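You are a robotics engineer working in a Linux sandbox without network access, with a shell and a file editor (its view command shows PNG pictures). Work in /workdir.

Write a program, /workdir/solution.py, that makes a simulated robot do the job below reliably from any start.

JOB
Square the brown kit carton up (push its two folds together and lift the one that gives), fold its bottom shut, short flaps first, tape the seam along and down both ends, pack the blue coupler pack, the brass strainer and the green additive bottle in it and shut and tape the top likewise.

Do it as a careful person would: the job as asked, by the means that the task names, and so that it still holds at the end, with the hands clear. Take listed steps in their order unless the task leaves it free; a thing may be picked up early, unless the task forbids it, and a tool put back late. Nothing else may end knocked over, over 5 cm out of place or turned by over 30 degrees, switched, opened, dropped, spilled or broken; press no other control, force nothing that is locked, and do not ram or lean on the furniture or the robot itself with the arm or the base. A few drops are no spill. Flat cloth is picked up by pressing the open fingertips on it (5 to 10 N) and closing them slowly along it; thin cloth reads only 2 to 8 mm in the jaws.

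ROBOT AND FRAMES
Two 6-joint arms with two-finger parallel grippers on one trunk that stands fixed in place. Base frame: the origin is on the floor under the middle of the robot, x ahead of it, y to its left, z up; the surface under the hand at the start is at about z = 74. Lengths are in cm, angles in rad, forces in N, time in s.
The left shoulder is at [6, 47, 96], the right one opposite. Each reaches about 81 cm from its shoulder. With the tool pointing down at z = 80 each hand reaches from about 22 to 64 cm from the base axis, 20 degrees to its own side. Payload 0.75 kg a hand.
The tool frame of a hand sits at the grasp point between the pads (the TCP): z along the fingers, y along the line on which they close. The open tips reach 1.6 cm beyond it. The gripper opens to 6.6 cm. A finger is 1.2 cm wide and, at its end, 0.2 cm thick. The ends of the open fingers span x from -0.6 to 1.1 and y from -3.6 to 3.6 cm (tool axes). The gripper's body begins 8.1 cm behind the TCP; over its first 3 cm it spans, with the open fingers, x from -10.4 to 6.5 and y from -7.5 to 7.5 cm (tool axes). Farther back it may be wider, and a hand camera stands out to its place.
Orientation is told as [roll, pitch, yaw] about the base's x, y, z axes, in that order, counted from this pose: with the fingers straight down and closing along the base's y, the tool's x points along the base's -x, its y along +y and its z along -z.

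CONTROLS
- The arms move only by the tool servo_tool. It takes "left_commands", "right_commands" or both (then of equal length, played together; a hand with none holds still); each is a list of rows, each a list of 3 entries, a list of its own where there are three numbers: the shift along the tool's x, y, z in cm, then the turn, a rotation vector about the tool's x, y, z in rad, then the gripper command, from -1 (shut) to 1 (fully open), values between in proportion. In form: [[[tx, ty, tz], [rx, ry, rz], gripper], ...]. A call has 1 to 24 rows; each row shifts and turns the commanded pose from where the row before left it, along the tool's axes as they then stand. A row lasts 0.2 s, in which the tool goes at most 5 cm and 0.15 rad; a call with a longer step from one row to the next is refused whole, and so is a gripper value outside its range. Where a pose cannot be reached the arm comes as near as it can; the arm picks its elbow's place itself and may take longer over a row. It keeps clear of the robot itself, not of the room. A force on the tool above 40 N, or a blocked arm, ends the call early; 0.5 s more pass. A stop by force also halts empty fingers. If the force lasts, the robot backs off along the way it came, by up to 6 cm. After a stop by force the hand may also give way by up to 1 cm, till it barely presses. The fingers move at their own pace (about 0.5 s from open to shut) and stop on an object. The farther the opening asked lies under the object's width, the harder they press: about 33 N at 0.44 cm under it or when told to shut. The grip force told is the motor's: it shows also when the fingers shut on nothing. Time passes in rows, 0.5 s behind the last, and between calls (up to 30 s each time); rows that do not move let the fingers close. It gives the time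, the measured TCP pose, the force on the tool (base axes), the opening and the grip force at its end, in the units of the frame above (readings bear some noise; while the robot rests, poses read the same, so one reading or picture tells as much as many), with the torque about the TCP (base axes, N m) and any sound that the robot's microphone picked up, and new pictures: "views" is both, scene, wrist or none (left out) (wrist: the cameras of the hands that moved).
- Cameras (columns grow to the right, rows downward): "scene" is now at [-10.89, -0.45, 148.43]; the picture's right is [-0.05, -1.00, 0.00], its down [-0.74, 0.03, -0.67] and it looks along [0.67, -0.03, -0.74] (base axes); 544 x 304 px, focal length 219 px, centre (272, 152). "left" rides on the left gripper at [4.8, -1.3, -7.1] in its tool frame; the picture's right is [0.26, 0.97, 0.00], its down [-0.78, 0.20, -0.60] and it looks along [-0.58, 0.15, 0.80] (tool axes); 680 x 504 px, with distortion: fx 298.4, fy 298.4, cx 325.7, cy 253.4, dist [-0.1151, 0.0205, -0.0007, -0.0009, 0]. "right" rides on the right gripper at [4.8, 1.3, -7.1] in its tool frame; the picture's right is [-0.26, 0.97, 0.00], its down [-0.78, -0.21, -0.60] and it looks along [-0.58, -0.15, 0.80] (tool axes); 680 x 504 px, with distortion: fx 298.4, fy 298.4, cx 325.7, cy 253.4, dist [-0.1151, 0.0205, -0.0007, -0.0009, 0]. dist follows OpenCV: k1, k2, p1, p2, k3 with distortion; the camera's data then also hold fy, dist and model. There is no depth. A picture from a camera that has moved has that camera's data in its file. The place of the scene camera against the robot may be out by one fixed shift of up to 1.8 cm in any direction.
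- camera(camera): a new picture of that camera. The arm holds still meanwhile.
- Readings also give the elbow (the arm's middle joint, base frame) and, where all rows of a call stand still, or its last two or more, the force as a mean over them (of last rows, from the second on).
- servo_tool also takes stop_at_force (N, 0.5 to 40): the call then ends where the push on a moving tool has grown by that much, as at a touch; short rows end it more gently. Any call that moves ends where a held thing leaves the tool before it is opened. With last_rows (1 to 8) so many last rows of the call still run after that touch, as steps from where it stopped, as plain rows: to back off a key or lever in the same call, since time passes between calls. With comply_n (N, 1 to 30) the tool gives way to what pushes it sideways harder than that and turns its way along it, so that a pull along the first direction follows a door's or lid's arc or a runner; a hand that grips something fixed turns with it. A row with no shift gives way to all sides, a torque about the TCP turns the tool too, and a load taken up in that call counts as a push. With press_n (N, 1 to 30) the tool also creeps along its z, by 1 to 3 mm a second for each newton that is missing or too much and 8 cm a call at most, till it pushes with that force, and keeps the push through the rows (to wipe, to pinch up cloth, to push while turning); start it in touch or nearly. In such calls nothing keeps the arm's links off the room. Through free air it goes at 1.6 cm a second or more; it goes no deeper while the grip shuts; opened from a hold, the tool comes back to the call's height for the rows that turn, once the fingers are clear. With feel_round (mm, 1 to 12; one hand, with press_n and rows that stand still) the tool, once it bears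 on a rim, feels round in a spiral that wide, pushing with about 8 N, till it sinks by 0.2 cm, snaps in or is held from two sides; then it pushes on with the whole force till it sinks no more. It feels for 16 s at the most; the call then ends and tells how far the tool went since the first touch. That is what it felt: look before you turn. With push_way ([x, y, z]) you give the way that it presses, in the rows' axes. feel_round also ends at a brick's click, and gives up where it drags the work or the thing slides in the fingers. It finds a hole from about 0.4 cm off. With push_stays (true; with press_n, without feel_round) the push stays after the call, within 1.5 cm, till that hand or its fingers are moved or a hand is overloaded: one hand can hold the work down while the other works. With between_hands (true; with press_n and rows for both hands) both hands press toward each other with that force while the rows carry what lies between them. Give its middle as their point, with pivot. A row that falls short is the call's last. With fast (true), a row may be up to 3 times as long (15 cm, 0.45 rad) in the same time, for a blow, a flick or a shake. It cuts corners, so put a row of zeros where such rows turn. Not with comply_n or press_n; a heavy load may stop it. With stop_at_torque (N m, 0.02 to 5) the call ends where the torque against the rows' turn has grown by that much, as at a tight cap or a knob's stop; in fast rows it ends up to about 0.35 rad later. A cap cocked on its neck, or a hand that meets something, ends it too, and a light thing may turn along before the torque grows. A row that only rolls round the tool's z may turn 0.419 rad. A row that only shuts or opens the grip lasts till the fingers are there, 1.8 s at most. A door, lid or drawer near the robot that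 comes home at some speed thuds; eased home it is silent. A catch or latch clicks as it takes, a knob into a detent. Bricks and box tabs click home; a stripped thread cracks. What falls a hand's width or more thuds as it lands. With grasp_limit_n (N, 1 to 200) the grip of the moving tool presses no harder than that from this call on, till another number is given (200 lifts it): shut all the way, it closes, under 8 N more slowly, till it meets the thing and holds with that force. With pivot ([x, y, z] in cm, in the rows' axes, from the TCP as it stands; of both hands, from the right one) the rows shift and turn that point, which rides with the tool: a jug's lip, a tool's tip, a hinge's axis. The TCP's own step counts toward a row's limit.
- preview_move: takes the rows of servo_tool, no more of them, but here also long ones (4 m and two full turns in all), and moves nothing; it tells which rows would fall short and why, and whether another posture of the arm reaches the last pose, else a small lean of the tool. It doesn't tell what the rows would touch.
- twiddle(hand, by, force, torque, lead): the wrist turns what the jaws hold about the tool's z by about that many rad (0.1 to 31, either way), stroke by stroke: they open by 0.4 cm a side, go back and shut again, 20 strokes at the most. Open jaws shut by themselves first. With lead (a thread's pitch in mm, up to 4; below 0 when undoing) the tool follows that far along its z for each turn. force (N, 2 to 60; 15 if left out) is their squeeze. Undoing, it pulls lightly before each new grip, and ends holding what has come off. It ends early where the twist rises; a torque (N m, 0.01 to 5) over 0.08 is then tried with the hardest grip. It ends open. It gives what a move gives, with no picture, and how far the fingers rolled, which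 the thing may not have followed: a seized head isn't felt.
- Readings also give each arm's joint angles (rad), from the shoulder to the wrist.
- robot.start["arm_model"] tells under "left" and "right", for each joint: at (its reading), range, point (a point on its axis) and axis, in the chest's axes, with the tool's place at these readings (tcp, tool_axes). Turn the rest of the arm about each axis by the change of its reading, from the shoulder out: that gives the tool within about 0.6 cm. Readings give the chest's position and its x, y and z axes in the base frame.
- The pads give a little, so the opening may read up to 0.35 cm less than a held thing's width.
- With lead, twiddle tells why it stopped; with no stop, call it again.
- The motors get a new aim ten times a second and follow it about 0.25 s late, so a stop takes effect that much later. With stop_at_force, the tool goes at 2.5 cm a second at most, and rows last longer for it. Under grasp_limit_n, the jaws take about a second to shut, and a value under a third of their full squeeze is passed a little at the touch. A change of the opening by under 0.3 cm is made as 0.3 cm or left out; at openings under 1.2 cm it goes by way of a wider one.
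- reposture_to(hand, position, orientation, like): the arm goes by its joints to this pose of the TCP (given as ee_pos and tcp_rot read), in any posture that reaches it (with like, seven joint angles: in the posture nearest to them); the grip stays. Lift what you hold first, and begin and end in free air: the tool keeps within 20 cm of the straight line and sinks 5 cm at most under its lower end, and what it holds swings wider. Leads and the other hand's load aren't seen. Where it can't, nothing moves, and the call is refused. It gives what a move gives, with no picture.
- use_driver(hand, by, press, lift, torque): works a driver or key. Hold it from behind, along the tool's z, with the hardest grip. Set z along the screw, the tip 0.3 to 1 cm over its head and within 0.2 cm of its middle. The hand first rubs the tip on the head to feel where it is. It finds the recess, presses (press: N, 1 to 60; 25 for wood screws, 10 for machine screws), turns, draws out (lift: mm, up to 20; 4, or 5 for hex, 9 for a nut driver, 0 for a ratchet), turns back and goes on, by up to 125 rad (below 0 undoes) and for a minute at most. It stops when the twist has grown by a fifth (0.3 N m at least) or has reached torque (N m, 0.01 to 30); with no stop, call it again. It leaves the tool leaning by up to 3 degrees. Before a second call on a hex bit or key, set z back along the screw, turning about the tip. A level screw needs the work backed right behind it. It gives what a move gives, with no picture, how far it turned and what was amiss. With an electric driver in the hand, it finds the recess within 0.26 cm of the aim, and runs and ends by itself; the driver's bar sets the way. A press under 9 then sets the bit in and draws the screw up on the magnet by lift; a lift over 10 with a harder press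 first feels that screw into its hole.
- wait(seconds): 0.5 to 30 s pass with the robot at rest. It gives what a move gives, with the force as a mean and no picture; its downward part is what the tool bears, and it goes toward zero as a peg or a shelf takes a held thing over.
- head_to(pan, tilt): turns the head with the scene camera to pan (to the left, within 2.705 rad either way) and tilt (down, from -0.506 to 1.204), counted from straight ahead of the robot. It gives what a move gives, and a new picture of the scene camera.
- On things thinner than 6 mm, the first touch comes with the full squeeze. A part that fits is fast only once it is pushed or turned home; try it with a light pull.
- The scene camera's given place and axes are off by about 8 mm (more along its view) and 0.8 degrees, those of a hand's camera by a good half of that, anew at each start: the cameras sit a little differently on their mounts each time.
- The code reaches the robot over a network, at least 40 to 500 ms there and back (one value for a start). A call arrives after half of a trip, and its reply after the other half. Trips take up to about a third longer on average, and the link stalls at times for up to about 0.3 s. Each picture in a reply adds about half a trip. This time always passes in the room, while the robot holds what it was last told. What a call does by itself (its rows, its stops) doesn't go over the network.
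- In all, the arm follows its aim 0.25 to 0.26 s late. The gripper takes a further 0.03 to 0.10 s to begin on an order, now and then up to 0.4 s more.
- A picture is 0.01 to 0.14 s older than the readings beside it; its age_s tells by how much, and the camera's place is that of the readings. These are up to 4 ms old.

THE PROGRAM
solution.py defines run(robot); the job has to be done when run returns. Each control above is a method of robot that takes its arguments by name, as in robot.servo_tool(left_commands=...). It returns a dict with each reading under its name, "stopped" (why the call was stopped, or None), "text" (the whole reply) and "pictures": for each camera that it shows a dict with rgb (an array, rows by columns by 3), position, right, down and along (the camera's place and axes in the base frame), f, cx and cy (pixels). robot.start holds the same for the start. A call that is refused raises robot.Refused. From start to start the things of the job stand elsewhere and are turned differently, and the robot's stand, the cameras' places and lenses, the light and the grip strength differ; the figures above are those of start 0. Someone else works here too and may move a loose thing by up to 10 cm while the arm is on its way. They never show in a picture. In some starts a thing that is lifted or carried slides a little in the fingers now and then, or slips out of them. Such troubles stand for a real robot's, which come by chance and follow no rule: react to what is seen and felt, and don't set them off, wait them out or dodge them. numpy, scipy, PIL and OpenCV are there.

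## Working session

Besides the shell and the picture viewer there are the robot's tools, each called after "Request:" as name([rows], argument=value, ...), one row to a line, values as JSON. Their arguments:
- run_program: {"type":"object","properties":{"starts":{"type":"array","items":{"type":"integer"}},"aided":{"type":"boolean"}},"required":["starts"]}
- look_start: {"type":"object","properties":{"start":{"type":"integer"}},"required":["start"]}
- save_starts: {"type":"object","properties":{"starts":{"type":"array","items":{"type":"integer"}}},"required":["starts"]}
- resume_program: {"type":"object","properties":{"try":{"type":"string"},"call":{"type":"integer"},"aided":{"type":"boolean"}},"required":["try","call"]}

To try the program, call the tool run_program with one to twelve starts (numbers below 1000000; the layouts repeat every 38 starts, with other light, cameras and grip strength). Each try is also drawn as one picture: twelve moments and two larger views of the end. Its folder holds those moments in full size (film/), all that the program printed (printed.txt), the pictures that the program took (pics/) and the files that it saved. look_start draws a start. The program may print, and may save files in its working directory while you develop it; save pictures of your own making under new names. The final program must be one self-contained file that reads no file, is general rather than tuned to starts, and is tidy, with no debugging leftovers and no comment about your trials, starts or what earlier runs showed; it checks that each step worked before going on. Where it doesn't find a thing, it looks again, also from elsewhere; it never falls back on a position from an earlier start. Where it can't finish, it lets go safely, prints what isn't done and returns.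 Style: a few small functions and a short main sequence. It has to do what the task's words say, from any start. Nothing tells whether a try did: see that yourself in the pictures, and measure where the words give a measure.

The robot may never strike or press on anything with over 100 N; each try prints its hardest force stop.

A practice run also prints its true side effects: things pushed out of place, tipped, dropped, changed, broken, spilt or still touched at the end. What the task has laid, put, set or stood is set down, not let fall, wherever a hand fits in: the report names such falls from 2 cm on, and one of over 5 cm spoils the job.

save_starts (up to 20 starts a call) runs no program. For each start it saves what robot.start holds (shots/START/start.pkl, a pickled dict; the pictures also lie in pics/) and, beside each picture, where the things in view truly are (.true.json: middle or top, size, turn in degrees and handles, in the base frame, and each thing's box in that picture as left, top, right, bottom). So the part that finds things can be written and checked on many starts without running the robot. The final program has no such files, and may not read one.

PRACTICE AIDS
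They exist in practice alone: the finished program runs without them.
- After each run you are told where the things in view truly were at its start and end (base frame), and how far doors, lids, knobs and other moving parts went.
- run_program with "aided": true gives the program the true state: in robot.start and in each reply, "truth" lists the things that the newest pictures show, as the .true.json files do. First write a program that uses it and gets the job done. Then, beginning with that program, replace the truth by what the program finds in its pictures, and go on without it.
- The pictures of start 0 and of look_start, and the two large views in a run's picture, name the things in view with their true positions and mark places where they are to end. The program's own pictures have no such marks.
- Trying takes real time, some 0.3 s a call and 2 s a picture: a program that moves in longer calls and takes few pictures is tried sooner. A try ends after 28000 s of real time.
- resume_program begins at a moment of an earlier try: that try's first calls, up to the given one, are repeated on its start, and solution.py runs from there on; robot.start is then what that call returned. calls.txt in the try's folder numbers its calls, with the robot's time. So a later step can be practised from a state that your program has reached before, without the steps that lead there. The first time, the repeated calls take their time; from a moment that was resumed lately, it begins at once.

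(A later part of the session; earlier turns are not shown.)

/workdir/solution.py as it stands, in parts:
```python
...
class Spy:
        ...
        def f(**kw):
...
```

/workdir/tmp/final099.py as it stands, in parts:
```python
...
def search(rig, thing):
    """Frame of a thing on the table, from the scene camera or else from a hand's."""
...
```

Request:
resume_program(try="099_start298", call=290, aided=true)

```text
start 298: the program ran to its end; ended at 900 s after 112 calls; force stops 0; side effects: none; picture: runs/103_start298/film.png
truly, at the start (base frame, cm): brown kit carton middle [50.9, -14.1, 74.2], turned -82.0 degrees; blue coupler pack middle [46.1, 26.0, 75.7], turned 34.0 degrees; brown kit carton inside top [46.0, -14.8, 81.8], turned -82.0 degrees; brass strainer middle [35.5, 15.4, 75.2], turned 37.0 degrees; green additive bottle middle [45.7, 10.3, 77.9], turned -160.0 degrees; brown kit carton front bottom flap middle [41.6, -15.4, 74.2], turned to 0.0 degrees (shut 90.0, open 0.0); brown kit carton left bottom flap middle [41.6, -11.8, 74.8], turned to 0.0 degrees (shut 90.0, open 0.0); brown kit carton back bottom flap middle [43.7, -30.2, 75.1], turned to 0.0 degrees (shut 90.0, open 0.0); brown kit carton left wall middle [50.5, -10.6, 74.8], turned to 2.0 degrees (shut 90.0, open 0.0); brown kit carton back wall middle [53.0, -29.0, 75.1], turned to 178.0 degrees (shut 90.0, open 0.0); brown kit carton left top flap middle [59.4, -9.4, 74.8], turned to 0.0 degrees (shut 90.0, open 0.0); brown kit carton front top flap middle [60.2, -12.8, 74.2], turned to 0.0 degrees (shut 90.0, open 0.0); brown kit carton back top flap middle [62.3, -27.7, 75.1], turned to 0.0 degrees (shut 90.0, open 0.0); red tape gun middle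 [46.4, -53.8, 76.9], turned 5.0 degrees
truly, at the end (base frame, cm): brown kit carton middle [34.2, -12.5, 79.7], turned 151.0 degrees; blue coupler pack middle [41.6, -8.6, 76.4], turned 61.0 degrees; brown kit carton inside top [37.9, -5.7, 74.8], turned 151.0 degrees; brass strainer middle [32.9, -6.1, 75.8], turned -29.0 degrees; green additive bottle middle [38.4, -2.5, 78.3], turned 60.0 degrees; red tape gun middle [47.7, -54.5, 76.9], turned 6.0 degrees; brown kit carton front top flap middle [36.0, -9.1, 85.3], turned to 90.3 degrees (shut 90.0, open 0.0); brown kit carton left top flap middle [44.1, -9.3, 84.7], turned to 93.9 degrees (shut 90.0, open 0.0); brown kit carton left wall middle [47.5, -11.0, 79.7], turned to 88.1 degrees (shut 90.0, open 0.0)
truly, parts that move: brown kit carton front bottom flap turns from 90 (shut) to 0 (open) degrees: 0 at the start, 0 to 90.1 on the way, 90 at the end; brown kit carton left bottom flap turns from 90 (shut) to 0 (open) degrees: 0 at the start, 0 to 89.9 on the way, 89.7 at the end; brown kit carton back bottom flap turns from 90 (shut) to 0 (open) degrees: 0 at the start, 0 to 90.3 on the way, 90 at the end; brown kit carton left wall turns from 90 (shut) to 0 (open) degrees: 2 at the start, 2 to 88.1 on the way, 88.1 at the end; brown kit carton back wall turns from 90 (shut) to 0 (open) degrees: 178 at the start, 91.9 to 178 on the way, 91.9 at the end; brown kit carton left top flap turns from 90 (shut) to 0 (open) degrees: 0 at the start, 0 to 158.3 on the way, 93.9 at the end; brown kit carton front top flap turns from 90 (shut) to 0 (open) degrees: 0 at the start, -47.5 to 90.4 on the way, 90.3 at the end; brown kit carton back top flap turns from 90 (shut) to 0 (open) degrees: 0 at the start,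 -49.4 to 90.4 on the way, 90.3 at the end
[7@293] [8@322] [end@402]
band 0.58 0.92 0.86
```

```bash
cd /workdir
cat > tmp/lint.py <<'E'
import ast,re
src=open('/workdir/solution.py').read()
t=ast.parse(src)
names=[]
for n in t.body:
    if isinstance(n,(ast.FunctionDef,ast.ClassDef)): names.append(n.name)
    if isinstance(n,ast.ClassDef):
        names+= [m.name for m in n.body if isinstance(m,ast.FunctionDef)]
    if isinstance(n,ast.Assign):
        for x in n.targets:
            names+=[y.id for y in ast.walk(x) if isinstance(y,ast.Name)]
print('unused',[n for n in names if len(re.findall(r'\b%s\b'%n,src))<2],'dup',{n for n in names if names.count(n)>1})
print([l for l in src.splitlines() if re.search(r'\bopen\(|pickle|truth',l) or len(l)>130])
E
rm -rf tmp/dev104; cp -r dev tmp/dev104 && ./final && cp solution.py tmp/final104.py && python tmp/lint.py; diff tmp/final099.py solution.py
```

```text
 1735 11287 83093 solution.py
unused [] dup {'__init__'}
[]
577c577
<                [np.eye(3), turn(X, QUARTER), turn(Y, QUARTER)], [(0.4 * Z, Y, 3.2), (0.4 * Z, X, 5.0)])
---
>                [np.eye(3), turn(X, QUARTER)], [(0.4 * Z, Y, 3.2), (0.4 * Z, X, 5.0)])
856a857,860
> def obstacles(rig, thing, boxes):
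>     return boxes + [PLATE] + [(T, other.half) for other, T in rig.kit.items() if other is not thing]
> 
> 
879,880c883,889
< def plan_transfer(thing, T, spots, boxes, near):
<     """The cost of the best way to take a thing at T and to set it on one of the spots for it,
---
> def way_in(G, deep):
>     """Two tool frames on the way to a grasp: along the fingers, or straight down into the carton."""
>     return [eased('left', frame(h * Z) @ G) for h in (14, 5)] if deep else [G @ frame(-h * Z) for h in (9, 3.5)]
> 
> 
> def plan_for(rig, thing, spots, boxes):
>     """The cost of the best way to take a thing and to set it on one of the spots for it,
881a891
>     T, boxes, near = rig.kit[thing], obstacles(rig, thing, boxes), rig.target('left')
886c896
<         taking, wrist = effort([G, G @ frame(-9 * Z)], hand_points(6.6), boxes)
---
>         taking, wrist = effort([G] + way_in(G, within(rig, T)), hand_points(6.6), boxes)
914,921d923
< def plan_for(rig, thing, spots, boxes):
<     return plan_transfer(thing, rig.kit[thing], spots, obstacles(rig, thing, boxes), rig.target('left'))
< 
< 
< def obstacles(rig, thing, boxes):
<     return boxes + [PLATE] + [(T, other.half) for other, T in rig.kit.items() if other is not thing]
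< 
< 
935c937
<         above = eased('left', frame(14 * Z) @ plan[0]) if deep else plan[0] @ frame(-9 * Z)
---
>         above = way_in(plan[0], deep)[0]
977c979
<     rig.move(speed=10, rest=1, views='wrist', left=[G @ frame(-8 * Z), G @ frame(-3.5 * Z)])
---
>     rig.move(speed=10, rest=1, views='wrist', left=way_in(G, within(rig, rig.kit[thing])))
1339c1341,1343
<     """Look over the table and into the carton; gives the things that are not in it."""
---
>     """Look over the table and into the carton; gives the things that are not in it or stand in a short flap's way."""
>     def blocks(thing, T):
>         return thing is BOTTLE and T[2, 2] > 0.8 and abs(place_of(inv(U) @ T)[0]) > 3
1349c1353
<     return [thing for thing in KIT if not within(rig, rig.kit[thing])]
---
>     return [thing for thing in KIT if blocks(thing, rig.kit[thing]) or not within(rig, rig.kit[thing])]
```

Request:
run_program(starts=[304,305,306,307,308,309,310,311,312,313,314,315])

```text
start 304: the program ran to its end; ended at 891 s after 377 calls; force stops 0; side effects: none; picture: runs/104_start304/film.png
truly, at the start (base frame, cm): brown kit carton middle [38.8, -14.6, 74.2], turned -91.0 degrees; blue coupler pack middle [55.1, 21.7, 75.7], turned 148.0 degrees; brown kit carton inside top [33.9, -14.5, 81.8], turned -91.0 degrees; brass strainer middle [31.5, 16.9, 75.2], turned -129.0 degrees; green additive bottle middle [44.6, 13.0, 77.9], turned 0.0 degrees; brown kit carton left bottom flap middle [29.9, -11.0, 74.8], turned to 0.0 degrees (shut 90.0, open 0.0); brown kit carton front bottom flap middle [29.5, -14.5, 74.2], turned to 0.0 degrees (shut 90.0, open 0.0); brown kit carton left wall middle [38.9, -11.1, 74.8], turned to 2.0 degrees (shut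 90.0, open 0.0); brown kit carton back bottom flap middle [29.2, -29.4, 75.1], turned to 0.0 degrees (shut 90.0, open 0.0); brown kit carton back wall middle [38.5, -29.6, 75.1], turned to 178.0 degrees (shut 90.0, open 0.0); brown kit carton left top flap middle [47.9, -11.3, 74.8], turned to 0.0 degrees (shut 90.0, open 0.0); brown kit carton front top flap middle [48.2, -14.8, 74.2], turned to 0.0 degrees (shut 90.0, open 0.0); brown kit carton back top flap middle [47.9, -29.8, 75.1], turned to 0.0 degrees (shut 90.0, open 0.0)
truly, at the end (base frame, cm): brown kit carton middle [35.4, -12.4, 79.7], turned 153.0 degrees; blue coupler pack middle [42.4, -8.8, 76.4], turned 64.0 degrees; brown kit carton inside top [38.9, -5.6, 74.8], turned 153.0 degrees; brass strainer middle [33.8, -7.0, 75.8], turned 157.0 degrees; green additive bottle middle [38.5, -2.4, 78.2], turned 66.0 degrees; red tape gun middle [46.8, -54.2, 76.9], turned 7.0 degrees; brown kit carton front top flap middle [37.1, -9.0, 85.3], turned to 90.4 degrees (shut 90.0, open 0.0); brown kit carton left top flap middle [45.1, -9.0, 84.5], turned to 97.0 degrees (shut 90.0, open 0.0); brown kit carton left wall middle [48.5, -10.6, 79.7], turned to 87.4 degrees (shut 90.0, open 0.0)
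truly, parts that move: brown kit carton left bottom flap turns from 90 (shut) to 0 (open) degrees: 0 at the start, 0 to 157.6 on the way, 89.7 at the end; brown kit carton front bottom flap turns from 90 (shut) to 0 (open) degrees: 0 at the start, 0 to 90.5 on the way, 90 at the end; brown kit carton left wall turns from 90 (shut) to 0 (open) degrees: 2 at the start, 2 to 135 on the way, 87.4 at the end; brown kit carton back bottom flap turns from 90 (shut) to 0 (open) degrees: 0 at the start, 0 to 90.4 on the way, 90 at the end; brown kit carton back wall turns from 90 (shut) to 0 (open) degrees: 178 at the start, 45 to 178 on the way, 92.6 at the end; brown kit carton left top flap turns from 90 (shut) to 0 (open) degrees: 0 at the start, 0 to 160.5 on the way, 97 at the end; brown kit carton front top flap turns from 90 (shut) to 0 (open) degrees: 0 at the start, -100.7 to 90.5 on the way, 90.4 at the end; brown kit carton back top flap turns from 90 (shut) to 0 (open) degrees: 0 at the start, -93.2 to 90.4 on the way, 90.3 at the end
The carton is packed and taped.

start 305: the program ran to its end; ended at 790 s after 371 calls; force stops 0; side effects: none; picture: runs/104_start305/film.png
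truly, at the start (base frame, cm): brown kit carton middle [46.5, -10.3, 74.2], turned -77.0 degrees; blue coupler pack middle [36.0, 28.2, 75.7], turned -98.0 degrees; brown kit carton inside top [41.7, -11.5, 81.8], turned -77.0 degrees; brass strainer middle [37.2, 15.6, 75.2], turned -108.0 degrees; green additive bottle middle [52.7, 14.4, 77.9], turned 85.0 degrees; brown kit carton left bottom flap middle [36.9, -9.0, 74.8], turned to 0.0 degrees (shut 90.0, open 0.0); brown kit carton front bottom flap middle [37.4, -12.5, 74.2], turned to 0.0 degrees (shut 90.0, open 0.0); brown kit carton back bottom flap middle [40.8, -27.1, 75.1], turned to 0.0 degrees (shut 90.0, open 0.0); brown kit carton left wall middle [45.7, -6.9, 74.8], turned to 2.0 degrees (shut 90.0, open 0.0); brown kit carton back wall middle [50.0, -24.9, 75.1], turned to 178.0 degrees (shut 90.0, open 0.0); brown kit carton left top flap middle [54.4, -4.8, 74.8], turned to 0.0 degrees (shut 90.0, open 0.0); brown kit carton front top flap middle [55.6, -8.2, 74.2], turned to 0.0 degrees (shut 90.0, open 0.0); brown kit carton back top flap middle [59.1, -22.8, 75.1], turned to 0.0 degrees (shut 90.0, open 0.0); red tape gun middle [41.4, -48.8, 76.9], turned 5.0 degrees
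truly, at the end (base frame, cm): brown kit carton middle [35.0, -12.2, 79.7], turned 153.0 degrees; blue coupler pack middle [41.9, -7.9, 76.4], turned -116.0 degrees; brown kit carton inside top [38.4, -5.3, 74.8], turned 153.0 degrees; brass strainer middle [33.7, -6.6, 75.8], turned 155.0 degrees; green additive bottle middle [37.9, -2.0, 78.3], turned 64.0 degrees; red tape gun middle [42.7, -48.5, 76.9], turned 6.0 degrees; brown kit carton front top flap middle [36.7, -8.8, 85.3], turned to 90.3 degrees (shut 90.0, open 0.0); brown kit carton left top flap middle [44.7, -8.6, 84.9], turned to 90.9 degrees (shut 90.0, open 0.0); brown kit carton left wall middle [48.1, -10.2, 79.7], turned to 87.4 degrees (shut 90.0, open 0.0)
truly, parts that move: brown kit carton left bottom flap turns from 90 (shut) to 0 (open) degrees: 0 at the start, 0 to 163.7 on the way, 89.7 at the end; brown kit carton front bottom flap turns from 90 (shut) to 0 (open) degrees: 0 at the start, 0 to 90.5 on the way, 90 at the end; brown kit carton back bottom flap turns from 90 (shut) to 0 (open) degrees: 0 at the start, 0 to 90.3 on the way, 90 at the end; brown kit carton left wall turns from 90 (shut) to 0 (open) degrees: 2 at the start, 2 to 135 on the way, 87.4 at the end; brown kit carton back wall turns from 90 (shut) to 0 (open) degrees: 178 at the start, 45 to 178 on the way, 92.6 at the end; brown kit carton left top flap turns from 90 (shut) to 0 (open) degrees: 0 at the start, 0 to 156.2 on the way, 90.9 at the end; brown kit carton front top flap turns from 90 (shut) to 0 (open) degrees: 0 at the start, -96.7 to 90.3 on the way, 90.3 at the end; brown kit carton back top flap turns from 90 (shut) to 0 (open) degrees: 0 at the start, -98.1 to 90.4 on the way, 90.4 at the end
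The carton is packed and taped.

start 306: the program ran to its end; ended at 881 s after 425 calls; force stops 0; side effects: none; picture: runs/104_start306/film.png
truly, at the start (base frame, cm): brown kit carton middle [44.3, -7.4, 74.2], turned -65.0 degrees; blue coupler pack middle [35.1, 26.2, 75.7], turned -92.0 degrees; brown kit carton inside top [39.8, -9.5, 81.8], turned -65.0 degrees; brass strainer middle [43.2, 18.4, 75.2], turned 28.0 degrees; green additive bottle middle [54.5, 10.9, 77.9], turned 151.0 degrees; brown kit carton left bottom flap middle [34.7, -7.9, 74.8], turned to 0.0 degrees (shut 90.0, open 0.0); brown kit carton front bottom flap middle [35.8, -11.3, 74.2], turned to 0.0 degrees (shut 90.0, open 0.0); brown kit carton left wall middle [42.8, -4.2, 74.8], turned to 2.0 degrees (shut 90.0, open 0.0); brown kit carton back bottom flap middle [42.0, -24.9, 75.1], turned to 0.0 degrees (shut 90.0, open 0.0); brown kit carton back wall middle [50.5, -21.0, 75.1], turned to 178.0 degrees (shut 90.0, open 0.0); brown kit carton left top flap middle [51.0, -0.5, 74.8], turned to 0.0 degrees (shut 90.0, open 0.0); brown kit carton front top flap middle [52.8, -3.5, 74.2], turned to 0.0 degrees (shut 90.0, open 0.0)
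truly, at the end (base frame, cm): brown kit carton middle [34.0, -13.8, 79.7], turned 154.0 degrees; red tape gun middle [47.2, -44.5, 76.9], turned 8.0 degrees; brown kit carton front top flap middle [35.7, -10.3, 85.3], turned to 90.4 degrees (shut 90.0, open 0.0); brown kit carton left top flap middle [43.8, -10.1, 84.7], turned to 93.7 degrees (shut 90.0, open 0.0); brown kit carton left wall middle [47.3, -11.7, 79.7], turned to 88.3 degrees (shut 90.0, open 0.0)
truly, parts that move: brown kit carton left bottom flap turns from 90 (shut) to 0 (open) degrees: 0 at the start, 0 to 156.3 on the way, 89.8 at the end; brown kit carton front bottom flap turns from 90 (shut) to 0 (open) degrees: 0 at the start, 0 to 90.4 on the way, 90.1 at the end; brown kit carton left wall turns from 90 (shut) to 0 (open) degrees: 2 at the start, 2 to 135 on the way, 88.3 at the end; brown kit carton back bottom flap turns from 90 (shut) to 0 (open) degrees: 0 at the start, 0 to 90.4 on the way, 90.1 at the end; brown kit carton back wall turns from 90 (shut) to 0 (open) degrees: 178 at the start, 45 to 178 on the way, 91.7 at the end; brown kit carton left top flap turns from 90 (shut) to 0 (open) degrees: 0 at the start, 0 to 164.6 on the way, 93.7 at the end; brown kit carton front top flap turns from 90 (shut) to 0 (open) degrees: 0 at the start, -101.2 to 90.5 on the way, 90.4 at the end; brown kit carton right wall turns from 90 (shut) to 0 (open) degrees: 2 at the start, 2 to 135 on the way, 88.3 at the end
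Trouble: an arm was stopped on its way.
The carton is packed and taped.

start 307: the program ran to its end; ended at 789 s after 376 calls; force stops 0; side effects: none; picture: runs/104_start307/film.png
truly, at the start (base frame, cm): brown kit carton middle [46.1, -12.1, 74.2], turned -84.0 degrees; blue coupler pack middle [63.1, 7.6, 75.7], turned 50.0 degrees; brown kit carton inside top [41.1, -12.6, 81.8], turned -84.0 degrees; brass strainer middle [46.7, 13.8, 75.2], turned -69.0 degrees; green additive bottle middle [30.9, 22.1, 77.9], turned 95.0 degrees; brown kit carton front bottom flap middle [36.7, -13.0, 74.2], turned to 0.0 degrees (shut 90.0, open 0.0); brown kit carton left bottom flap middle [36.8, -9.5, 74.8], turned to 0.0 degrees (shut 90.0, open 0.0); brown kit carton back bottom flap middle [38.3, -28.0, 75.1], turned to 0.0 degrees (shut 90.0, open 0.0); brown kit carton left wall middle [45.7, -8.6, 74.8], turned to 2.0 degrees (shut 90.0, open 0.0); brown kit carton back wall middle [47.6, -27.0, 75.1], turned to 178.0 degrees (shut 90.0, open 0.0); brown kit carton left top flap middle [54.7, -7.7, 74.8], turned to 0.0 degrees (shut 90.0, open 0.0); brown kit carton front top flap middle [55.4, -11.1, 74.2], turned to 0.0 degrees (shut 90.0, open 0.0); brown kit carton back top flap middle [57.0, -26.0, 75.1], turned to 0.0 degrees (shut 90.0, open 0.0); leaflet middle [78.5, -23.8, 87.3], turned -97.0 degrees; red tape gun middle [46.4, -53.8, 76.9], turned 5.0 degrees
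truly, at the end (base frame, cm): brown kit carton middle [34.0, -12.3, 79.7], turned 153.0 degrees; blue coupler pack middle [41.0, -8.4, 76.4], turned -116.0 degrees; brown kit carton inside top [37.5, -5.5, 74.8], turned 153.0 degrees; brass strainer middle [32.8, -6.6, 75.8], turned -25.0 degrees; green additive bottle middle [37.4, -2.3, 78.3], turned -110.0 degrees; red tape gun middle [47.3, -54.1, 76.9], turned 7.0 degrees; brown kit carton front top flap middle [35.7, -8.9, 85.3], turned to 90.4 degrees (shut 90.0, open 0.0); brown kit carton left top flap middle [43.7, -8.9, 84.5], turned to 96.8 degrees (shut 90.0, open 0.0); brown kit carton left wall middle [47.2, -10.5, 79.7], turned to 87.5 degrees (shut 90.0, open 0.0)
truly, parts that move: brown kit carton front bottom flap turns from 90 (shut) to 0 (open) degrees: 0 at the start, 0 to 90.4 on the way, 90 at the end; brown kit carton left bottom flap turns from 90 (shut) to 0 (open) degrees: 0 at the start, 0 to 172 on the way, 89.7 at the end; brown kit carton back bottom flap turns from 90 (shut) to 0 (open) degrees: 0 at the start, 0 to 90.4 on the way, 90 at the end; brown kit carton left wall turns from 90 (shut) to 0 (open) degrees: 2 at the start, 2 to 135 on the way, 87.5 at the end; brown kit carton back wall turns from 90 (shut) to 0 (open) degrees: 178 at the start, 45 to 178 on the way, 92.5 at the end; brown kit carton left top flap turns from 90 (shut) to 0 (open) degrees: 0 at the start, 0 to 161.6 on the way, 96.8 at the end; brown kit carton front top flap turns from 90 (shut) to 0 (open) degrees: 0 at the start, -102.2 to 90.5 on the way, 90.4 at the end; brown kit carton back top flap turns from 90 (shut) to 0 (open) degrees: 0 at the start, -96.8 to 90.3 on the way, 90.3 at the end
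The carton is packed and taped.

start 308: the program ran to its end; ended at 813 s after 370 calls; force stops 0; side effects: none; picture: runs/104_start308/film.png
truly, at the start (base frame, cm): brown kit carton middle [43.5, -0.7, 74.2], turned -81.0 degrees; blue coupler pack middle [39.6, 25.5, 75.7], turned -65.0 degrees; brown kit carton inside top [38.6, -1.5, 81.8], turned -81.0 degrees; brass strainer middle [52.9, 34.2, 75.2], turned 45.0 degrees; green additive bottle middle [52.1, 19.0, 77.9], turned 180.0 degrees; brown kit carton left bottom flap middle [34.0, 1.4, 74.8], turned to 0.0 degrees (shut 90.0, open 0.0); brown kit carton front bottom flap middle [34.2, -2.2, 74.2], turned to 0.0 degrees (shut 90.0, open 0.0); brown kit carton left wall middle [42.9, 2.8, 74.8], turned to 2.0 degrees (shut 90.0, open 0.0); brown kit carton back bottom flap middle [36.5, -17.0, 75.1], turned to 0.0 degrees (shut 90.0, open 0.0); brown kit carton back wall middle [45.8, -15.5, 75.1], turned to 178.0 degrees (shut 90.0, open 0.0); brown kit carton left top flap middle [51.8, 4.2, 74.8], turned to 0.0 degrees (shut 90.0, open 0.0); brown kit carton front top flap middle [52.7, 0.8, 74.2], turned to 0.0 degrees (shut 90.0, open 0.0); brown kit carton back top flap middle [55.1, -14.0, 75.1], turned to 0.0 degrees (shut 90.0, open 0.0)
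truly, at the end (base frame, cm): brown kit carton middle [34.9, -13.1, 79.7], turned 153.0 degrees; blue coupler pack middle [41.7, -9.2, 76.4], turned -116.0 degrees; brown kit carton inside top [38.4, -6.3, 74.8], turned 153.0 degrees; brass strainer middle [33.7, -7.0, 75.8], turned -26.0 degrees; green additive bottle middle [38.5, -2.6, 78.2], turned -117.0 degrees; red tape gun middle [51.5, -43.4, 76.9], turned 7.0 degrees; brown kit carton front top flap middle [36.6, -9.7, 85.3], turned to 90.3 degrees (shut 90.0, open 0.0); brown kit carton left top flap middle [44.6, -9.6, 84.8], turned to 91.8 degrees (shut 90.0, open 0.0); brown kit carton left wall middle [48.1, -11.2, 79.7], turned to 87.5 degrees (shut 90.0, open 0.0)
truly, parts that move: brown kit carton left bottom flap turns from 90 (shut) to 0 (open) degrees: 0 at the start, 0 to 160.8 on the way, 89.7 at the end; brown kit carton front bottom flap turns from 90 (shut) to 0 (open) degrees: 0 at the start, 0 to 90.3 on the way, 90 at the end; brown kit carton left wall turns from 90 (shut) to 0 (open) degrees: 2 at the start, 2 to 135 on the way, 87.5 at the end; brown kit carton back bottom flap turns from 90 (shut) to 0 (open) degrees: 0 at the start, 0 to 90.3 on the way, 90 at the end; brown kit carton back wall turns from 90 (shut) to 0 (open) degrees: 178 at the start, 45 to 178 on the way, 92.5 at the end; brown kit carton left top flap turns from 90 (shut) to 0 (open) degrees: 0 at the start, 0 to 161.3 on the way, 91.8 at the end; brown kit carton front top flap turns from 90 (shut) to 0 (open) degrees: 0 at the start, -103.6 to 90.4 on the way, 90.3 at the end; brown kit carton back top flap turns from 90 (shut) to 0 (open) degrees: 0 at the start, -92.7 to 90.3 on the way, 90.3 at the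 end
The carton is packed and taped.

start 309: the program ran to its end; ended at 882 s after 374 calls; force stops 0; side effects: none; picture: runs/104_start309/film.png
truly, at the start (base frame, cm): brown kit carton middle [38.7, -14.3, 74.2], turned -88.0 degrees; blue coupler pack middle [65.0, 23.2, 75.7], turned 32.0 degrees; brown kit carton inside top [33.7, -14.5, 81.8], turned -88.0 degrees; brass strainer middle [44.3, 17.5, 75.2], turned 62.0 degrees; green additive bottle middle [41.4, 8.2, 77.9], turned -43.0 degrees; brown kit carton back wall middle [39.3, -29.3, 75.1], turned to 178.0 degrees (shut 90.0, open 0.0); brown kit carton back bottom flap middle [29.9, -29.6, 75.1], turned to 0.0 degrees (shut 90.0, open 0.0); brown kit carton left wall middle [38.6, -10.8, 74.8], turned to 2.0 degrees (shut 90.0, open 0.0); brown kit carton front bottom flap middle [29.3, -14.6, 74.2], turned to 0.0 degrees (shut 90.0, open 0.0); brown kit carton left bottom flap middle [29.6, -11.1, 74.8], turned to 0.0 degrees (shut 90.0, open 0.0); brown kit carton back top flap middle [48.6, -28.9, 75.1], turned to 0.0 degrees (shut 90.0, open 0.0); brown kit carton front top flap middle [48.1, -13.9, 74.2], turned to 0.0 degrees (shut 90.0, open 0.0); brown kit carton left top flap middle [47.6, -10.4, 74.8], turned to 0.0 degrees (shut 90.0, open 0.0); leaflet middle [70.1, -12.7, 87.3], turned -86.0 degrees; red tape gun middle [46.4, -53.8, 76.9], turned 5.0 degrees
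truly, at the end (base frame, cm): brown kit carton middle [34.8, -12.0, 79.7], turned 152.0 degrees; blue coupler pack middle [42.0, -7.7, 76.4], turned 63.0 degrees; brown kit carton inside top [38.3, -5.2, 74.8], turned 152.0 degrees; brass strainer middle [33.7, -6.1, 75.8], turned -24.0 degrees; green additive bottle middle [38.4, -1.2, 78.2], turned 63.0 degrees; red tape gun middle [47.5, -53.8, 76.9], turned 5.0 degrees; brown kit carton front top flap middle [36.5, -8.6, 85.3], turned to 90.3 degrees (shut 90.0, open 0.0); brown kit carton left top flap middle [44.5, -8.6, 84.6], turned to 94.8 degrees (shut 90.0, open 0.0); brown kit carton left wall middle [47.9, -10.2, 79.7], turned to 87.4 degrees (shut 90.0, open 0.0)
truly, parts that move: brown kit carton back wall turns from 90 (shut) to 0 (open) degrees: 178 at the start, 45 to 178 on the way, 92.6 at the end; brown kit carton back bottom flap turns from 90 (shut) to 0 (open) degrees: 0 at the start, 0 to 90.3 on the way, 90 at the end; brown kit carton left wall turns from 90 (shut) to 0 (open) degrees: 2 at the start, 2 to 135 on the way, 87.4 at the end; brown kit carton front bottom flap turns from 90 (shut) to 0 (open) degrees: 0 at the start, 0 to 90.3 on the way, 90 at the end; brown kit carton left bottom flap turns from 90 (shut) to 0 (open) degrees: 0 at the start, 0 to 158.4 on the way, 89.7 at the end; brown kit carton back top flap turns from 90 (shut) to 0 (open) degrees: 0 at the start, -96.7 to 90.3 on the way, 90.3 at the end; brown kit carton front top flap turns from 90 (shut) to 0 (open) degrees: 0 at the start, -94.8 to 90.4 on the way, 90.3 at the end; brown kit carton left top flap turns from 90 (shut) to 0 (open) degrees: 0 at the start, 0 to 153.9 on the way, 94.8 at the end
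The carton is packed and taped.

start 310: the program ran to its end; ended at 886 s after 396 calls; force stops 0; side effects: none; picture: runs/104_start310/film.png
truly, at the start (base frame, cm): blue coupler pack middle [51.7, 23.6, 75.7], turned -122.0 degrees; brown kit carton inside top [33.8, -6.0, 81.8], turned -62.0 degrees; brass strainer middle [57.0, 2.0, 75.2], turned -99.0 degrees; green additive bottle middle [63.4, 12.5, 77.9], turned 47.0 degrees; brown kit carton left bottom flap middle [28.6, -4.8, 74.8], turned to 0.0 degrees (shut 90.0, open 0.0); brown kit carton front bottom flap middle [29.9, -8.1, 74.2], turned to 0.0 degrees (shut 90.0, open 0.0); brown kit carton back bottom flap middle [37.0, -21.3, 75.1], turned to 0.0 degrees (shut 90.0, open 0.0); brown kit carton left wall middle [36.5, -0.6, 74.8], turned to 2.0 degrees (shut 90.0, open 0.0); brown kit carton back wall middle [45.3, -16.9, 75.1], turned to 178.0 degrees (shut 90.0, open 0.0); brown kit carton left top flap middle [44.5, 3.7, 74.8], turned to 0.0 degrees (shut 90.0, open 0.0); brown kit carton front top flap middle [46.5, 0.8, 74.2], turned to 0.0 degrees (shut 90.0, open 0.0); brown kit carton back top flap middle [53.6, -12.4, 75.1], turned to 0.0 degrees (shut 90.0, open 0.0)
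truly, at the end (base frame, cm): brown kit carton middle [35.5, -12.7, 79.7], turned 154.0 degrees; blue coupler pack middle [42.9, -8.7, 76.4], turned -113.0 degrees; brown kit carton inside top [38.9, -5.8, 74.8], turned 154.0 degrees; brass strainer middle [34.1, -7.1, 75.8], turned 155.0 degrees; green additive bottle middle [38.9, -2.5, 78.3], turned 66.0 degrees; red tape gun middle [47.1, -54.0, 76.9], turned 7.0 degrees; brown kit carton front top flap middle [37.2, -9.3, 85.3], turned to 90.4 degrees (shut 90.0, open 0.0); brown kit carton left top flap middle [45.1, -9.1, 84.6], turned to 95.1 degrees (shut 90.0, open 0.0); brown kit carton left wall middle [48.6, -10.6, 79.7], turned to 87.5 degrees (shut 90.0, open 0.0)
truly, parts that move: brown kit carton left bottom flap turns from 90 (shut) to 0 (open) degrees: 0 at the start, 0 to 160.7 on the way, 89.7 at the end; brown kit carton front bottom flap turns from 90 (shut) to 0 (open) degrees: 0 at the start, 0 to 90.5 on the way, 90 at the end; brown kit carton back bottom flap turns from 90 (shut) to 0 (open) degrees: 0 at the start, 0 to 90.4 on the way, 90 at the end; brown kit carton left wall turns from 90 (shut) to 0 (open) degrees: 2 at the start, 2 to 135 on the way, 87.5 at the end; brown kit carton back wall turns from 90 (shut) to 0 (open) degrees: 178 at the start, 45 to 178 on the way, 92.5 at the end; brown kit carton left top flap turns from 90 (shut) to 0 (open) degrees: 0 at the start, 0 to 162.9 on the way, 95.1 at the end; brown kit carton front top flap turns from 90 (shut) to 0 (open) degrees: 0 at the start, -103.9 to 90.5 on the way, 90.4 at the end; brown kit carton back top flap turns from 90 (shut) to 0 (open) degrees: 0 at the start, -98.5 to 90.5 on the way, 90.5 at the end
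The carton is packed and taped.

start 311: the program ran to its end; ended at 809 s after 393 calls; force stops 0; side effects: none; picture: runs/104_start311/film.png
truly, at the start (base frame, cm): brown kit carton middle [41.9, -26.9, 74.2], turned -103.0 degrees; blue coupler pack middle [43.7, 16.7, 75.7], turned 71.0 degrees; brown kit carton inside top [37.1, -25.8, 81.8], turned -103.0 degrees; brass strainer middle [44.4, 6.1, 75.2], turned 60.0 degrees; green additive bottle middle [51.5, -3.3, 77.9], turned -9.0 degrees; brown kit carton back wall middle [38.6, -41.6, 75.1], turned to 178.0 degrees (shut 90.0, open 0.0); brown kit carton left bottom flap middle [33.9, -21.5, 74.8], turned to 0.0 degrees (shut 90.0, open 0.0); brown kit carton back top flap middle [47.7, -43.6, 75.1], turned to 0.0 degrees (shut 90.0, open 0.0); brown kit carton back bottom flap middle [29.4, -39.5, 75.1], turned to 0.0 degrees (shut 90.0, open 0.0); brown kit carton left wall middle [42.7, -23.5, 74.8], turned to 2.0 degrees (shut 90.0, open 0.0); brown kit carton front top flap middle [51.1, -29.0, 74.2], turned to 0.0 degrees (shut 90.0, open 0.0); brown kit carton front bottom flap middle [32.8, -24.8, 74.2], turned to 0.0 degrees (shut 90.0, open 0.0); brown kit carton left top flap middle [51.5, -25.5, 74.8], turned to 0.0 degrees (shut 90.0, open 0.0); red tape gun middle [36.4, -63.8, 76.9], turned 5.0 degrees; leaflet middle [72.9, -30.0, 87.3], turned -90.0 degrees
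truly, at the end (base frame, cm): brown kit carton middle [34.9, -11.8, 79.7], turned 153.0 degrees; blue coupler pack middle [42.3, -7.6, 76.4], turned 64.0 degrees; brown kit carton inside top [38.4, -4.9, 74.8], turned 153.0 degrees; brass strainer middle [33.9, -6.0, 75.8], turned -26.0 degrees; green additive bottle middle [38.1, -1.8, 78.3], turned 68.0 degrees; red tape gun middle [37.2, -63.9, 76.9], turned 8.0 degrees; brown kit carton front top flap middle [36.7, -8.4, 85.3], turned to 90.4 degrees (shut 90.0, open 0.0); brown kit carton left top flap middle [44.7, -8.3, 84.5], turned to 95.6 degrees (shut 90.0, open 0.0); leaflet middle [72.9, -30.0, 87.3], turned -90.0 degrees; brown kit carton left wall middle [48.2, -9.9, 79.7], turned to 88.0 degrees (shut 90.0, open 0.0)
truly, parts that move: brown kit carton back wall turns from 90 (shut) to 0 (open) degrees: 178 at the start, 45 to 178 on the way, 92 at the end; brown kit carton left bottom flap turns from 90 (shut) to 0 (open) degrees: 0 at the start, 0 to 155.6 on the way, 89.7 at the end; brown kit carton back top flap turns from 90 (shut) to 0 (open) degrees: 0 at the start, -97.2 to 90.4 on the way, 90.4 at the end; brown kit carton back bottom flap turns from 90 (shut) to 0 (open) degrees: 0 at the start, 0 to 90.4 on the way, 90 at the end; brown kit carton left wall turns from 90 (shut) to 0 (open) degrees: 2 at the start, 2 to 135 on the way, 88 at the end; brown kit carton front top flap turns from 90 (shut) to 0 (open) degrees: 0 at the start, -99 to 90.5 on the way, 90.4 at the end; brown kit carton front bottom flap turns from 90 (shut) to 0 (open) degrees: 0 at the start, 0 to 90.4 on the way, 90 at the end; brown kit carton left top flap turns from 90 (shut) to 0 (open) degrees: 0 at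 the start, 0 to 159.4 on the way, 95.6 at the end
The carton is packed and taped.

start 312: the program ran to its end; ended at 806 s after 376 calls; force stops 0; side effects: none; picture: runs/104_start312/film.png
truly, at the start (base frame, cm): brown kit carton middle [36.3, -10.7, 74.2], turned -57.0 degrees; blue coupler pack middle [41.8, 11.8, 75.7], turned -65.0 degrees; brown kit carton inside top [32.1, -13.5, 81.8], turned -57.0 degrees; brass strainer middle [31.4, 10.9, 75.2], turned 66.0 degrees; green additive bottle middle [57.5, -1.2, 77.9], turned 2.0 degrees; brown kit carton back wall middle [44.5, -23.3, 75.1], turned to 178.0 degrees (shut 90.0, open 0.0); brown kit carton back bottom flap middle [36.6, -28.4, 75.1], turned to 0.0 degrees (shut 90.0, open 0.0); brown kit carton front bottom flap middle [28.4, -15.9, 74.2], turned to 0.0 degrees (shut 90.0, open 0.0); brown kit carton left wall middle [34.4, -7.8, 74.8], turned to 2.0 degrees (shut 90.0, open 0.0); brown kit carton left bottom flap middle [26.8, -12.7, 74.8], turned to 0.0 degrees (shut 90.0, open 0.0); brown kit carton back top flap middle [52.3, -18.2, 75.1], turned to 0.0 degrees (shut 90.0, open 0.0); brown kit carton front top flap middle [44.1, -5.6, 74.2], turned to 0.0 degrees (shut 90.0, open 0.0); brown kit carton left top flap middle [41.9, -2.9, 74.8], turned to 0.0 degrees (shut 90.0, open 0.0); red tape gun middle [41.4, -48.8, 76.9], turned 5.0 degrees; leaflet middle [71.9, -8.9, 87.3], turned -88.0 degrees
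truly, at the end (base frame, cm): brown kit carton middle [34.9, -12.3, 79.7], turned 152.0 degrees; blue coupler pack middle [41.8, -8.6, 76.4], turned -116.0 degrees; brown kit carton inside top [38.5, -5.5, 74.8], turned 152.0 degrees; brass strainer middle [33.5, -6.8, 75.8], turned -27.0 degrees; green additive bottle middle [38.2, -2.5, 78.3], turned 67.0 degrees; red tape gun middle [41.9, -49.0, 76.9], turned 8.0 degrees; brown kit carton front top flap middle [36.7, -8.9, 85.3], turned to 90.3 degrees (shut 90.0, open 0.0); brown kit carton left top flap middle [44.7, -9.0, 84.7], turned to 93.1 degrees (shut 90.0, open 0.0); brown kit carton left wall middle [48.1, -10.6, 79.7], turned to 87.4 degrees (shut 90.0, open 0.0)
truly, parts that move: brown kit carton back wall turns from 90 (shut) to 0 (open) degrees: 178 at the start, 45 to 178 on the way, 92.6 at the end; brown kit carton back bottom flap turns from 90 (shut) to 0 (open) degrees: 0 at the start, 0 to 90.4 on the way, 90 at the end; brown kit carton front bottom flap turns from 90 (shut) to 0 (open) degrees: 0 at the start, 0 to 90.4 on the way, 90 at the end; brown kit carton left wall turns from 90 (shut) to 0 (open) degrees: 2 at the start, 2 to 135 on the way, 87.4 at the end; brown kit carton left bottom flap turns from 90 (shut) to 0 (open) degrees: 0 at the start, 0 to 155 on the way, 89.7 at the end; brown kit carton back top flap turns from 90 (shut) to 0 (open) degrees: 0 at the start, -91.8 to 90 on the way, 90 at the end; brown kit carton front top flap turns from 90 (shut) to 0 (open) degrees: 0 at the start, -98.4 to 90.4 on the way, 90.3 at the end; brown kit carton left top flap turns from 90 (shut) to 0 (open) degrees: 0 at the start, 0 to 157.2 on the way, 93.1 at the end
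Trouble: an arm was stopped on its way.
The carton is packed and taped.

start 313: the program ran to its end; ended at 844 s after 395 calls; force stops 0; side effects: none; picture: runs/104_start313/film.png
truly, at the start (base frame, cm): brown kit carton middle [38.5, -9.7, 74.2], turned -72.0 degrees; blue coupler pack middle [43.6, 9.9, 75.7], turned 85.0 degrees; brown kit carton inside top [33.7, -11.2, 81.8], turned -72.0 degrees; brass strainer middle [29.8, 9.4, 75.2], turned -158.0 degrees; green additive bottle middle [47.5, 20.5, 77.9], turned 177.0 degrees; brown kit carton back wall middle [43.1, -24.0, 75.1], turned to 178.0 degrees (shut 90.0, open 0.0); brown kit carton back bottom flap middle [34.1, -26.8, 75.1], turned to 0.0 degrees (shut 90.0, open 0.0); brown kit carton front bottom flap middle [29.5, -12.6, 74.2], turned to 0.0 degrees (shut 90.0, open 0.0); brown kit carton left wall middle [37.4, -6.4, 74.8], turned to 2.0 degrees (shut 90.0, open 0.0); brown kit carton left bottom flap middle [28.8, -9.1, 74.8], turned to 0.0 degrees (shut 90.0, open 0.0); brown kit carton back top flap middle [52.0, -21.1, 75.1], turned to 0.0 degrees (shut 90.0, open 0.0); brown kit carton left top flap middle [46.0, -3.6, 74.8], turned to 0.0 degrees (shut 90.0, open 0.0); brown kit carton front top flap middle [47.4, -6.8, 74.2], turned to 0.0 degrees (shut 90.0, open 0.0); red tape gun middle [41.4, -53.8, 76.9], turned 5.0 degrees; leaflet middle [74.5, -31.4, 87.3], turned -108.0 degrees
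truly, at the end (base frame, cm): brown kit carton middle [34.9, -12.3, 79.7], turned 153.0 degrees; blue coupler pack middle [42.3, -7.9, 76.4], turned 64.0 degrees; brown kit carton inside top [38.5, -5.4, 74.8], turned 153.0 degrees; brass strainer middle [33.8, -6.6, 75.8], turned 154.0 degrees; green additive bottle middle [38.0, -2.5, 78.2], turned -116.0 degrees; red tape gun middle [43.4, -54.6, 76.9], turned 8.0 degrees; brown kit carton front top flap middle [36.7, -8.9, 85.3], turned to 90.2 degrees (shut 90.0, open 0.0); brown kit carton left top flap middle [44.7, -8.8, 84.5], turned to 96.7 degrees (shut 90.0, open 0.0); brown kit carton left wall middle [48.1, -10.4, 79.7], turned to 87.4 degrees (shut 90.0, open 0.0); leaflet middle [74.5, -31.4, 87.3], turned -108.0 degrees
truly, parts that move: brown kit carton back wall turns from 90 (shut) to 0 (open) degrees: 178 at the start, 45 to 178 on the way, 92.6 at the end; brown kit carton back bottom flap turns from 90 (shut) to 0 (open) degrees: 0 at the start, 0 to 90.4 on the way, 90 at the end; brown kit carton front bottom flap turns from 90 (shut) to 0 (open) degrees: 0 at the start, 0 to 90.4 on the way, 90 at the end; brown kit carton left wall turns from 90 (shut) to 0 (open) degrees: 2 at the start, 2 to 135 on the way, 87.4 at the end; brown kit carton left bottom flap turns from 90 (shut) to 0 (open) degrees: 0 at the start, 0 to 157.3 on the way, 89.7 at the end; brown kit carton back top flap turns from 90 (shut) to 0 (open) degrees: 0 at the start, -97 to 90.4 on the way, 90.3 at the end; brown kit carton left top flap turns from 90 (shut) to 0 (open) degrees: 0 at the start, 0 to 159.8 on the way, 96.7 at the end; brown kit carton front top flap turns from 90 (shut) to 0 (open) degrees: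 0 at the start, -98.3 to 90.5 on the way, 90.2 at the end
The carton is packed and taped.

start 314: the program ran to its end; ended at 850 s after 395 calls; force stops 0; side effects: none; picture: runs/104_start314/film.png
truly, at the start (base frame, cm): brown kit carton middle [33.5, -4.5, 74.2], turned -59.0 degrees; blue coupler pack middle [47.4, 25.7, 75.7], turned -142.0 degrees; brown kit carton inside top [29.3, -7.1, 81.8], turned -59.0 degrees; brass strainer middle [32.2, 23.9, 75.2], turned -14.0 degrees; green additive bottle middle [36.7, 15.9, 77.9], turned 124.0 degrees; brown kit carton left wall middle [31.7, -1.5, 74.8], turned to 2.0 degrees (shut 90.0, open 0.0); brown kit carton left bottom flap middle [24.0, -6.2, 74.8], turned to 0.0 degrees (shut 90.0, open 0.0); brown kit carton front bottom flap middle [25.5, -9.4, 74.2], turned to 0.0 degrees (shut 90.0, open 0.0); brown kit carton left top flap middle [39.4, 3.2, 74.8], turned to 0.0 degrees (shut 90.0, open 0.0); brown kit carton front top flap middle [41.6, 0.4, 74.2], turned to 0.0 degrees (shut 90.0, open 0.0); brown kit carton back wall middle [41.4, -17.3, 75.1], turned to 178.0 degrees (shut 90.0, open 0.0); brown kit carton back bottom flap middle [33.4, -22.2, 75.1], turned to 0.0 degrees (shut 90.0, open 0.0); brown kit carton back top flap middle [49.4, -12.4, 75.1], turned to 0.0 degrees (shut 90.0, open 0.0); leaflet middle [73.6, -15.3, 87.3], turned -99.0 degrees; red tape gun middle [41.4, -43.8, 76.9], turned 5.0 degrees
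truly, at the end (base frame, cm): brown kit carton middle [34.8, -12.7, 79.7], turned 153.0 degrees; blue coupler pack middle [41.6, -9.0, 76.4], turned -116.0 degrees; brown kit carton inside top [38.3, -5.9, 74.8], turned 153.0 degrees; brass strainer middle [33.6, -7.1, 75.8], turned -24.0 degrees; green additive bottle middle [38.2, -2.8, 78.2], turned -118.0 degrees; red tape gun middle [42.2, -43.8, 76.9], turned 6.0 degrees; brown kit carton front top flap middle [36.5, -9.3, 85.3], turned to 90.4 degrees (shut 90.0, open 0.0); brown kit carton left top flap middle [44.5, -9.2, 84.5], turned to 95.7 degrees (shut 90.0, open 0.0); brown kit carton left wall middle [47.9, -10.8, 79.7], turned to 87.4 degrees (shut 90.0, open 0.0)
truly, parts that move: brown kit carton left wall turns from 90 (shut) to 0 (open) degrees: 2 at the start, 2 to 135 on the way, 87.4 at the end; brown kit carton left bottom flap turns from 90 (shut) to 0 (open) degrees: 0 at the start, 0 to 154.7 on the way, 89.7 at the end; brown kit carton front bottom flap turns from 90 (shut) to 0 (open) degrees: 0 at the start, 0 to 90.4 on the way, 90 at the end; brown kit carton left top flap turns from 90 (shut) to 0 (open) degrees: 0 at the start, 0 to 159.2 on the way, 95.7 at the end; brown kit carton front top flap turns from 90 (shut) to 0 (open) degrees: 0 at the start, -101.7 to 90.5 on the way, 90.4 at the end; brown kit carton back wall turns from 90 (shut) to 0 (open) degrees: 178 at the start, 45 to 178 on the way, 92.6 at the end; brown kit carton back bottom flap turns from 90 (shut) to 0 (open) degrees: 0 at the start, 0 to 90.3 on the way, 90 at the end; brown kit carton back top flap turns from 90 (shut) to 0 (open) degrees: 0 at the start, -96.4 to 90.4 on the way, 90.3 at the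 end
Trouble: an arm was stopped on its way.
The carton is packed and taped.

start 315: the program ran to its end; ended at 848 s after 363 calls; force stops 0; side effects: none; picture: runs/104_start315/film.png
truly, at the start (base frame, cm): brown kit carton middle [42.3, -8.9, 74.2], turned -89.0 degrees; blue coupler pack middle [39.0, 12.6, 75.7], turned 75.0 degrees; brown kit carton inside top [37.4, -9.0, 81.8], turned -89.0 degrees; brass strainer middle [34.1, 25.1, 75.2], turned 104.0 degrees; green additive bottle middle [54.7, 11.5, 77.9], turned 18.0 degrees; brown kit carton left bottom flap middle [33.3, -5.5, 74.8], turned to 0.0 degrees (shut 90.0, open 0.0); brown kit carton front bottom flap middle [33.0, -9.0, 74.2], turned to 0.0 degrees (shut 90.0, open 0.0); brown kit carton left wall middle [42.3, -5.4, 74.8], turned to 2.0 degrees (shut 90.0, open 0.0); brown kit carton back bottom flap middle [33.2, -24.0, 75.1], turned to 0.0 degrees (shut 90.0, open 0.0); brown kit carton back wall middle [42.6, -23.9, 75.1], turned to 178.0 degrees (shut 90.0, open 0.0); brown kit carton left top flap middle [51.3, -5.3, 74.8], turned to 0.0 degrees (shut 90.0, open 0.0); brown kit carton front top flap middle [51.7, -8.8, 74.2], turned to 0.0 degrees (shut 90.0, open 0.0); brown kit carton back top flap middle [51.9, -23.8, 75.1], turned to 0.0 degrees (shut 90.0, open 0.0); red tape gun middle [46.4, -43.8, 76.9], turned 5.0 degrees
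truly, at the end (base frame, cm): brown kit carton middle [34.3, -13.8, 79.7], turned 152.0 degrees; blue coupler pack middle [41.9, -9.2, 76.4], turned 62.0 degrees; brown kit carton inside top [37.8, -6.9, 74.8], turned 152.0 degrees; brass strainer middle [32.8, -8.3, 75.8], turned 156.0 degrees; green additive bottle middle [37.6, -3.8, 78.3], turned 63.0 degrees; red tape gun middle [47.6, -43.8, 76.9], turned 4.0 degrees; brown kit carton front top flap middle [36.0, -10.4, 85.3], turned to 90.2 degrees (shut 90.0, open 0.0); brown kit carton left top flap middle [44.1, -10.3, 84.6], turned to 95.3 degrees (shut 90.0, open 0.0); brown kit carton left wall middle [47.5, -12.0, 79.7], turned to 88.2 degrees (shut 90.0, open 0.0)
truly, parts that move: brown kit carton left bottom flap turns from 90 (shut) to 0 (open) degrees: 0 at the start, 0 to 155.8 on the way, 89.7 at the end; brown kit carton front bottom flap turns from 90 (shut) to 0 (open) degrees: 0 at the start, 0 to 90.4 on the way, 90 at the end; brown kit carton left wall turns from 90 (shut) to 0 (open) degrees: 2 at the start, 2 to 135 on the way, 88.2 at the end; brown kit carton back bottom flap turns from 90 (shut) to 0 (open) degrees: 0 at the start, 0 to 90.2 on the way, 90 at the end; brown kit carton back wall turns from 90 (shut) to 0 (open) degrees: 178 at the start, 45 to 178 on the way, 91.8 at the end; brown kit carton left top flap turns from 90 (shut) to 0 (open) degrees: 0 at the start, 0 to 161.5 on the way, 95.3 at the end; brown kit carton front top flap turns from 90 (shut) to 0 (open) degrees: 0 at the start, -102 to 90.5 on the way, 90.2 at the end; brown kit carton back top flap turns from 90 (shut) to 0 (open) degrees: 0 at the start, -93.8 to 90.4 on the way, 90.3 at the end
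The carton is packed and taped.
```

```bash
cd /workdir
python dev/ends.py 'runs/104*'; python tmp/v1.py 'runs/104*'; python - <<'E'
import glob
for s in (306,312,314):
    d='runs/104_start%d'%s
    C=[l.split() for l in open(d+'/calls.txt')]
    for i,c in enumerate(C):
        if c[3]=='reposture_to' and i>12 and C[i-1][3]!='reposture_to' and [x[3] for x in C[i:i+4]]==['reposture_to']*4:
            print(d[5:],c[0],c[1],' '.join(('%.1f'%(float(b[1])-float(a[1])) if b[3]=='servo_tool' else b[3][:3].upper()) for a,b in zip(C[i-13:i+14],C[i-12:i+15])))
    print(' '.join(f.split('/')[-1][:-4].replace('_scene','s').replace('_left','l').replace('_right','r') for f in sorted(glob.glob(d+'/pics/*.png'))[12:]))
E
```

```text
24
24
104_start306 328 672.1 0.8 1.9 CAM 5.9 3.6 2.1 1.6 1.6 2.0 0.9 CAM 3.2 REP REP REP REP 1.4 1.6 1.8 1.6 5.4 0.8 CAM 2.9 CAM 1.7 2.1
011l 011r 013s 016s 017s 018l 019l 036s 037l 038l 055s 056l 058l 059l 077s 079s 080s 089s 090s 092s 115s 117s 132s 135s 137s 153s 161s 163r 173s 176s 219s 221s 222s 224r 229s 244s 248s 252s 255s 256s 258l 259l 260l 267s 276s 277s 279l 280l 281l 288s 297s 298s 300l 302l 303l 310s 321s 322s 324l 327s 329s 345s 352s 354r 360s 372s 374s 375l 375r 375s 376l 376r 376s 377l 377r 377s 378l 378r 378s 380s 381s 394s 396s 403s 405r 411s 414s 454s 456s 457s 459r
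104_start312 219 449.2 1.2 2.1 CAM 6.1 5.5 0.9 CAM 2.9 3.9 4.9 CAM 4.9 REP REP REP REP 1.5 1.8 1.5 1.6 3.6 CAM 2.9 CAM CAM 5.6 2.3
011l 011r 013s 016s 017s 018l 019l 037s 038l 039l 056s 057l 058l 077s 079s 080s 089s 090s 092s 116s 118s 133s 136s 138s 154s 162s 164r 172s 175s 217s 219s 220s 221r 226s 241s 245s 249s 260s 262s 263s 265l 266l 267l 272s 282s 283s 285l 286l 287l 293s 302s 303s 305l 307l 308l 316s 327s 328s 330l 333s 335s 350s 357s 359r 365s 368s 408s 410s 411s 412r
104_start314 178 352.6 1.5 1.0 1.5 2.3 2.2 1.7 2.1 4.2 1.1 1.5 5.5 4.5 REP REP REP REP 1.4 1.7 1.8 1.7 5.5 1.5 CAM 2.3 CAM 1.8 2.3
011l 011r 013s 016s 017s 018l 019l 035s 036l 037l 053s 054l 055l 071s 073s 074s 084s 085s 087s 112s 114s 129s 132s 134s 151s 159s 161r 168s 171s 219s 221s 222l 222r 222s 223l 223r 223s 224l 224r 224s 225l 225r 225s 227s 228s 240s 242s 243s 244r 248s 263s 267s 271s 274s 275s 277l 278l 279l 284s 292s 293s 295l 296l 297l 303s 312s 313s 315l 317l 318l 326s 337s 338s 340l 343s 345s 360s 367s 369r 370r 376s 379s 428s 430s 431s 432r
```

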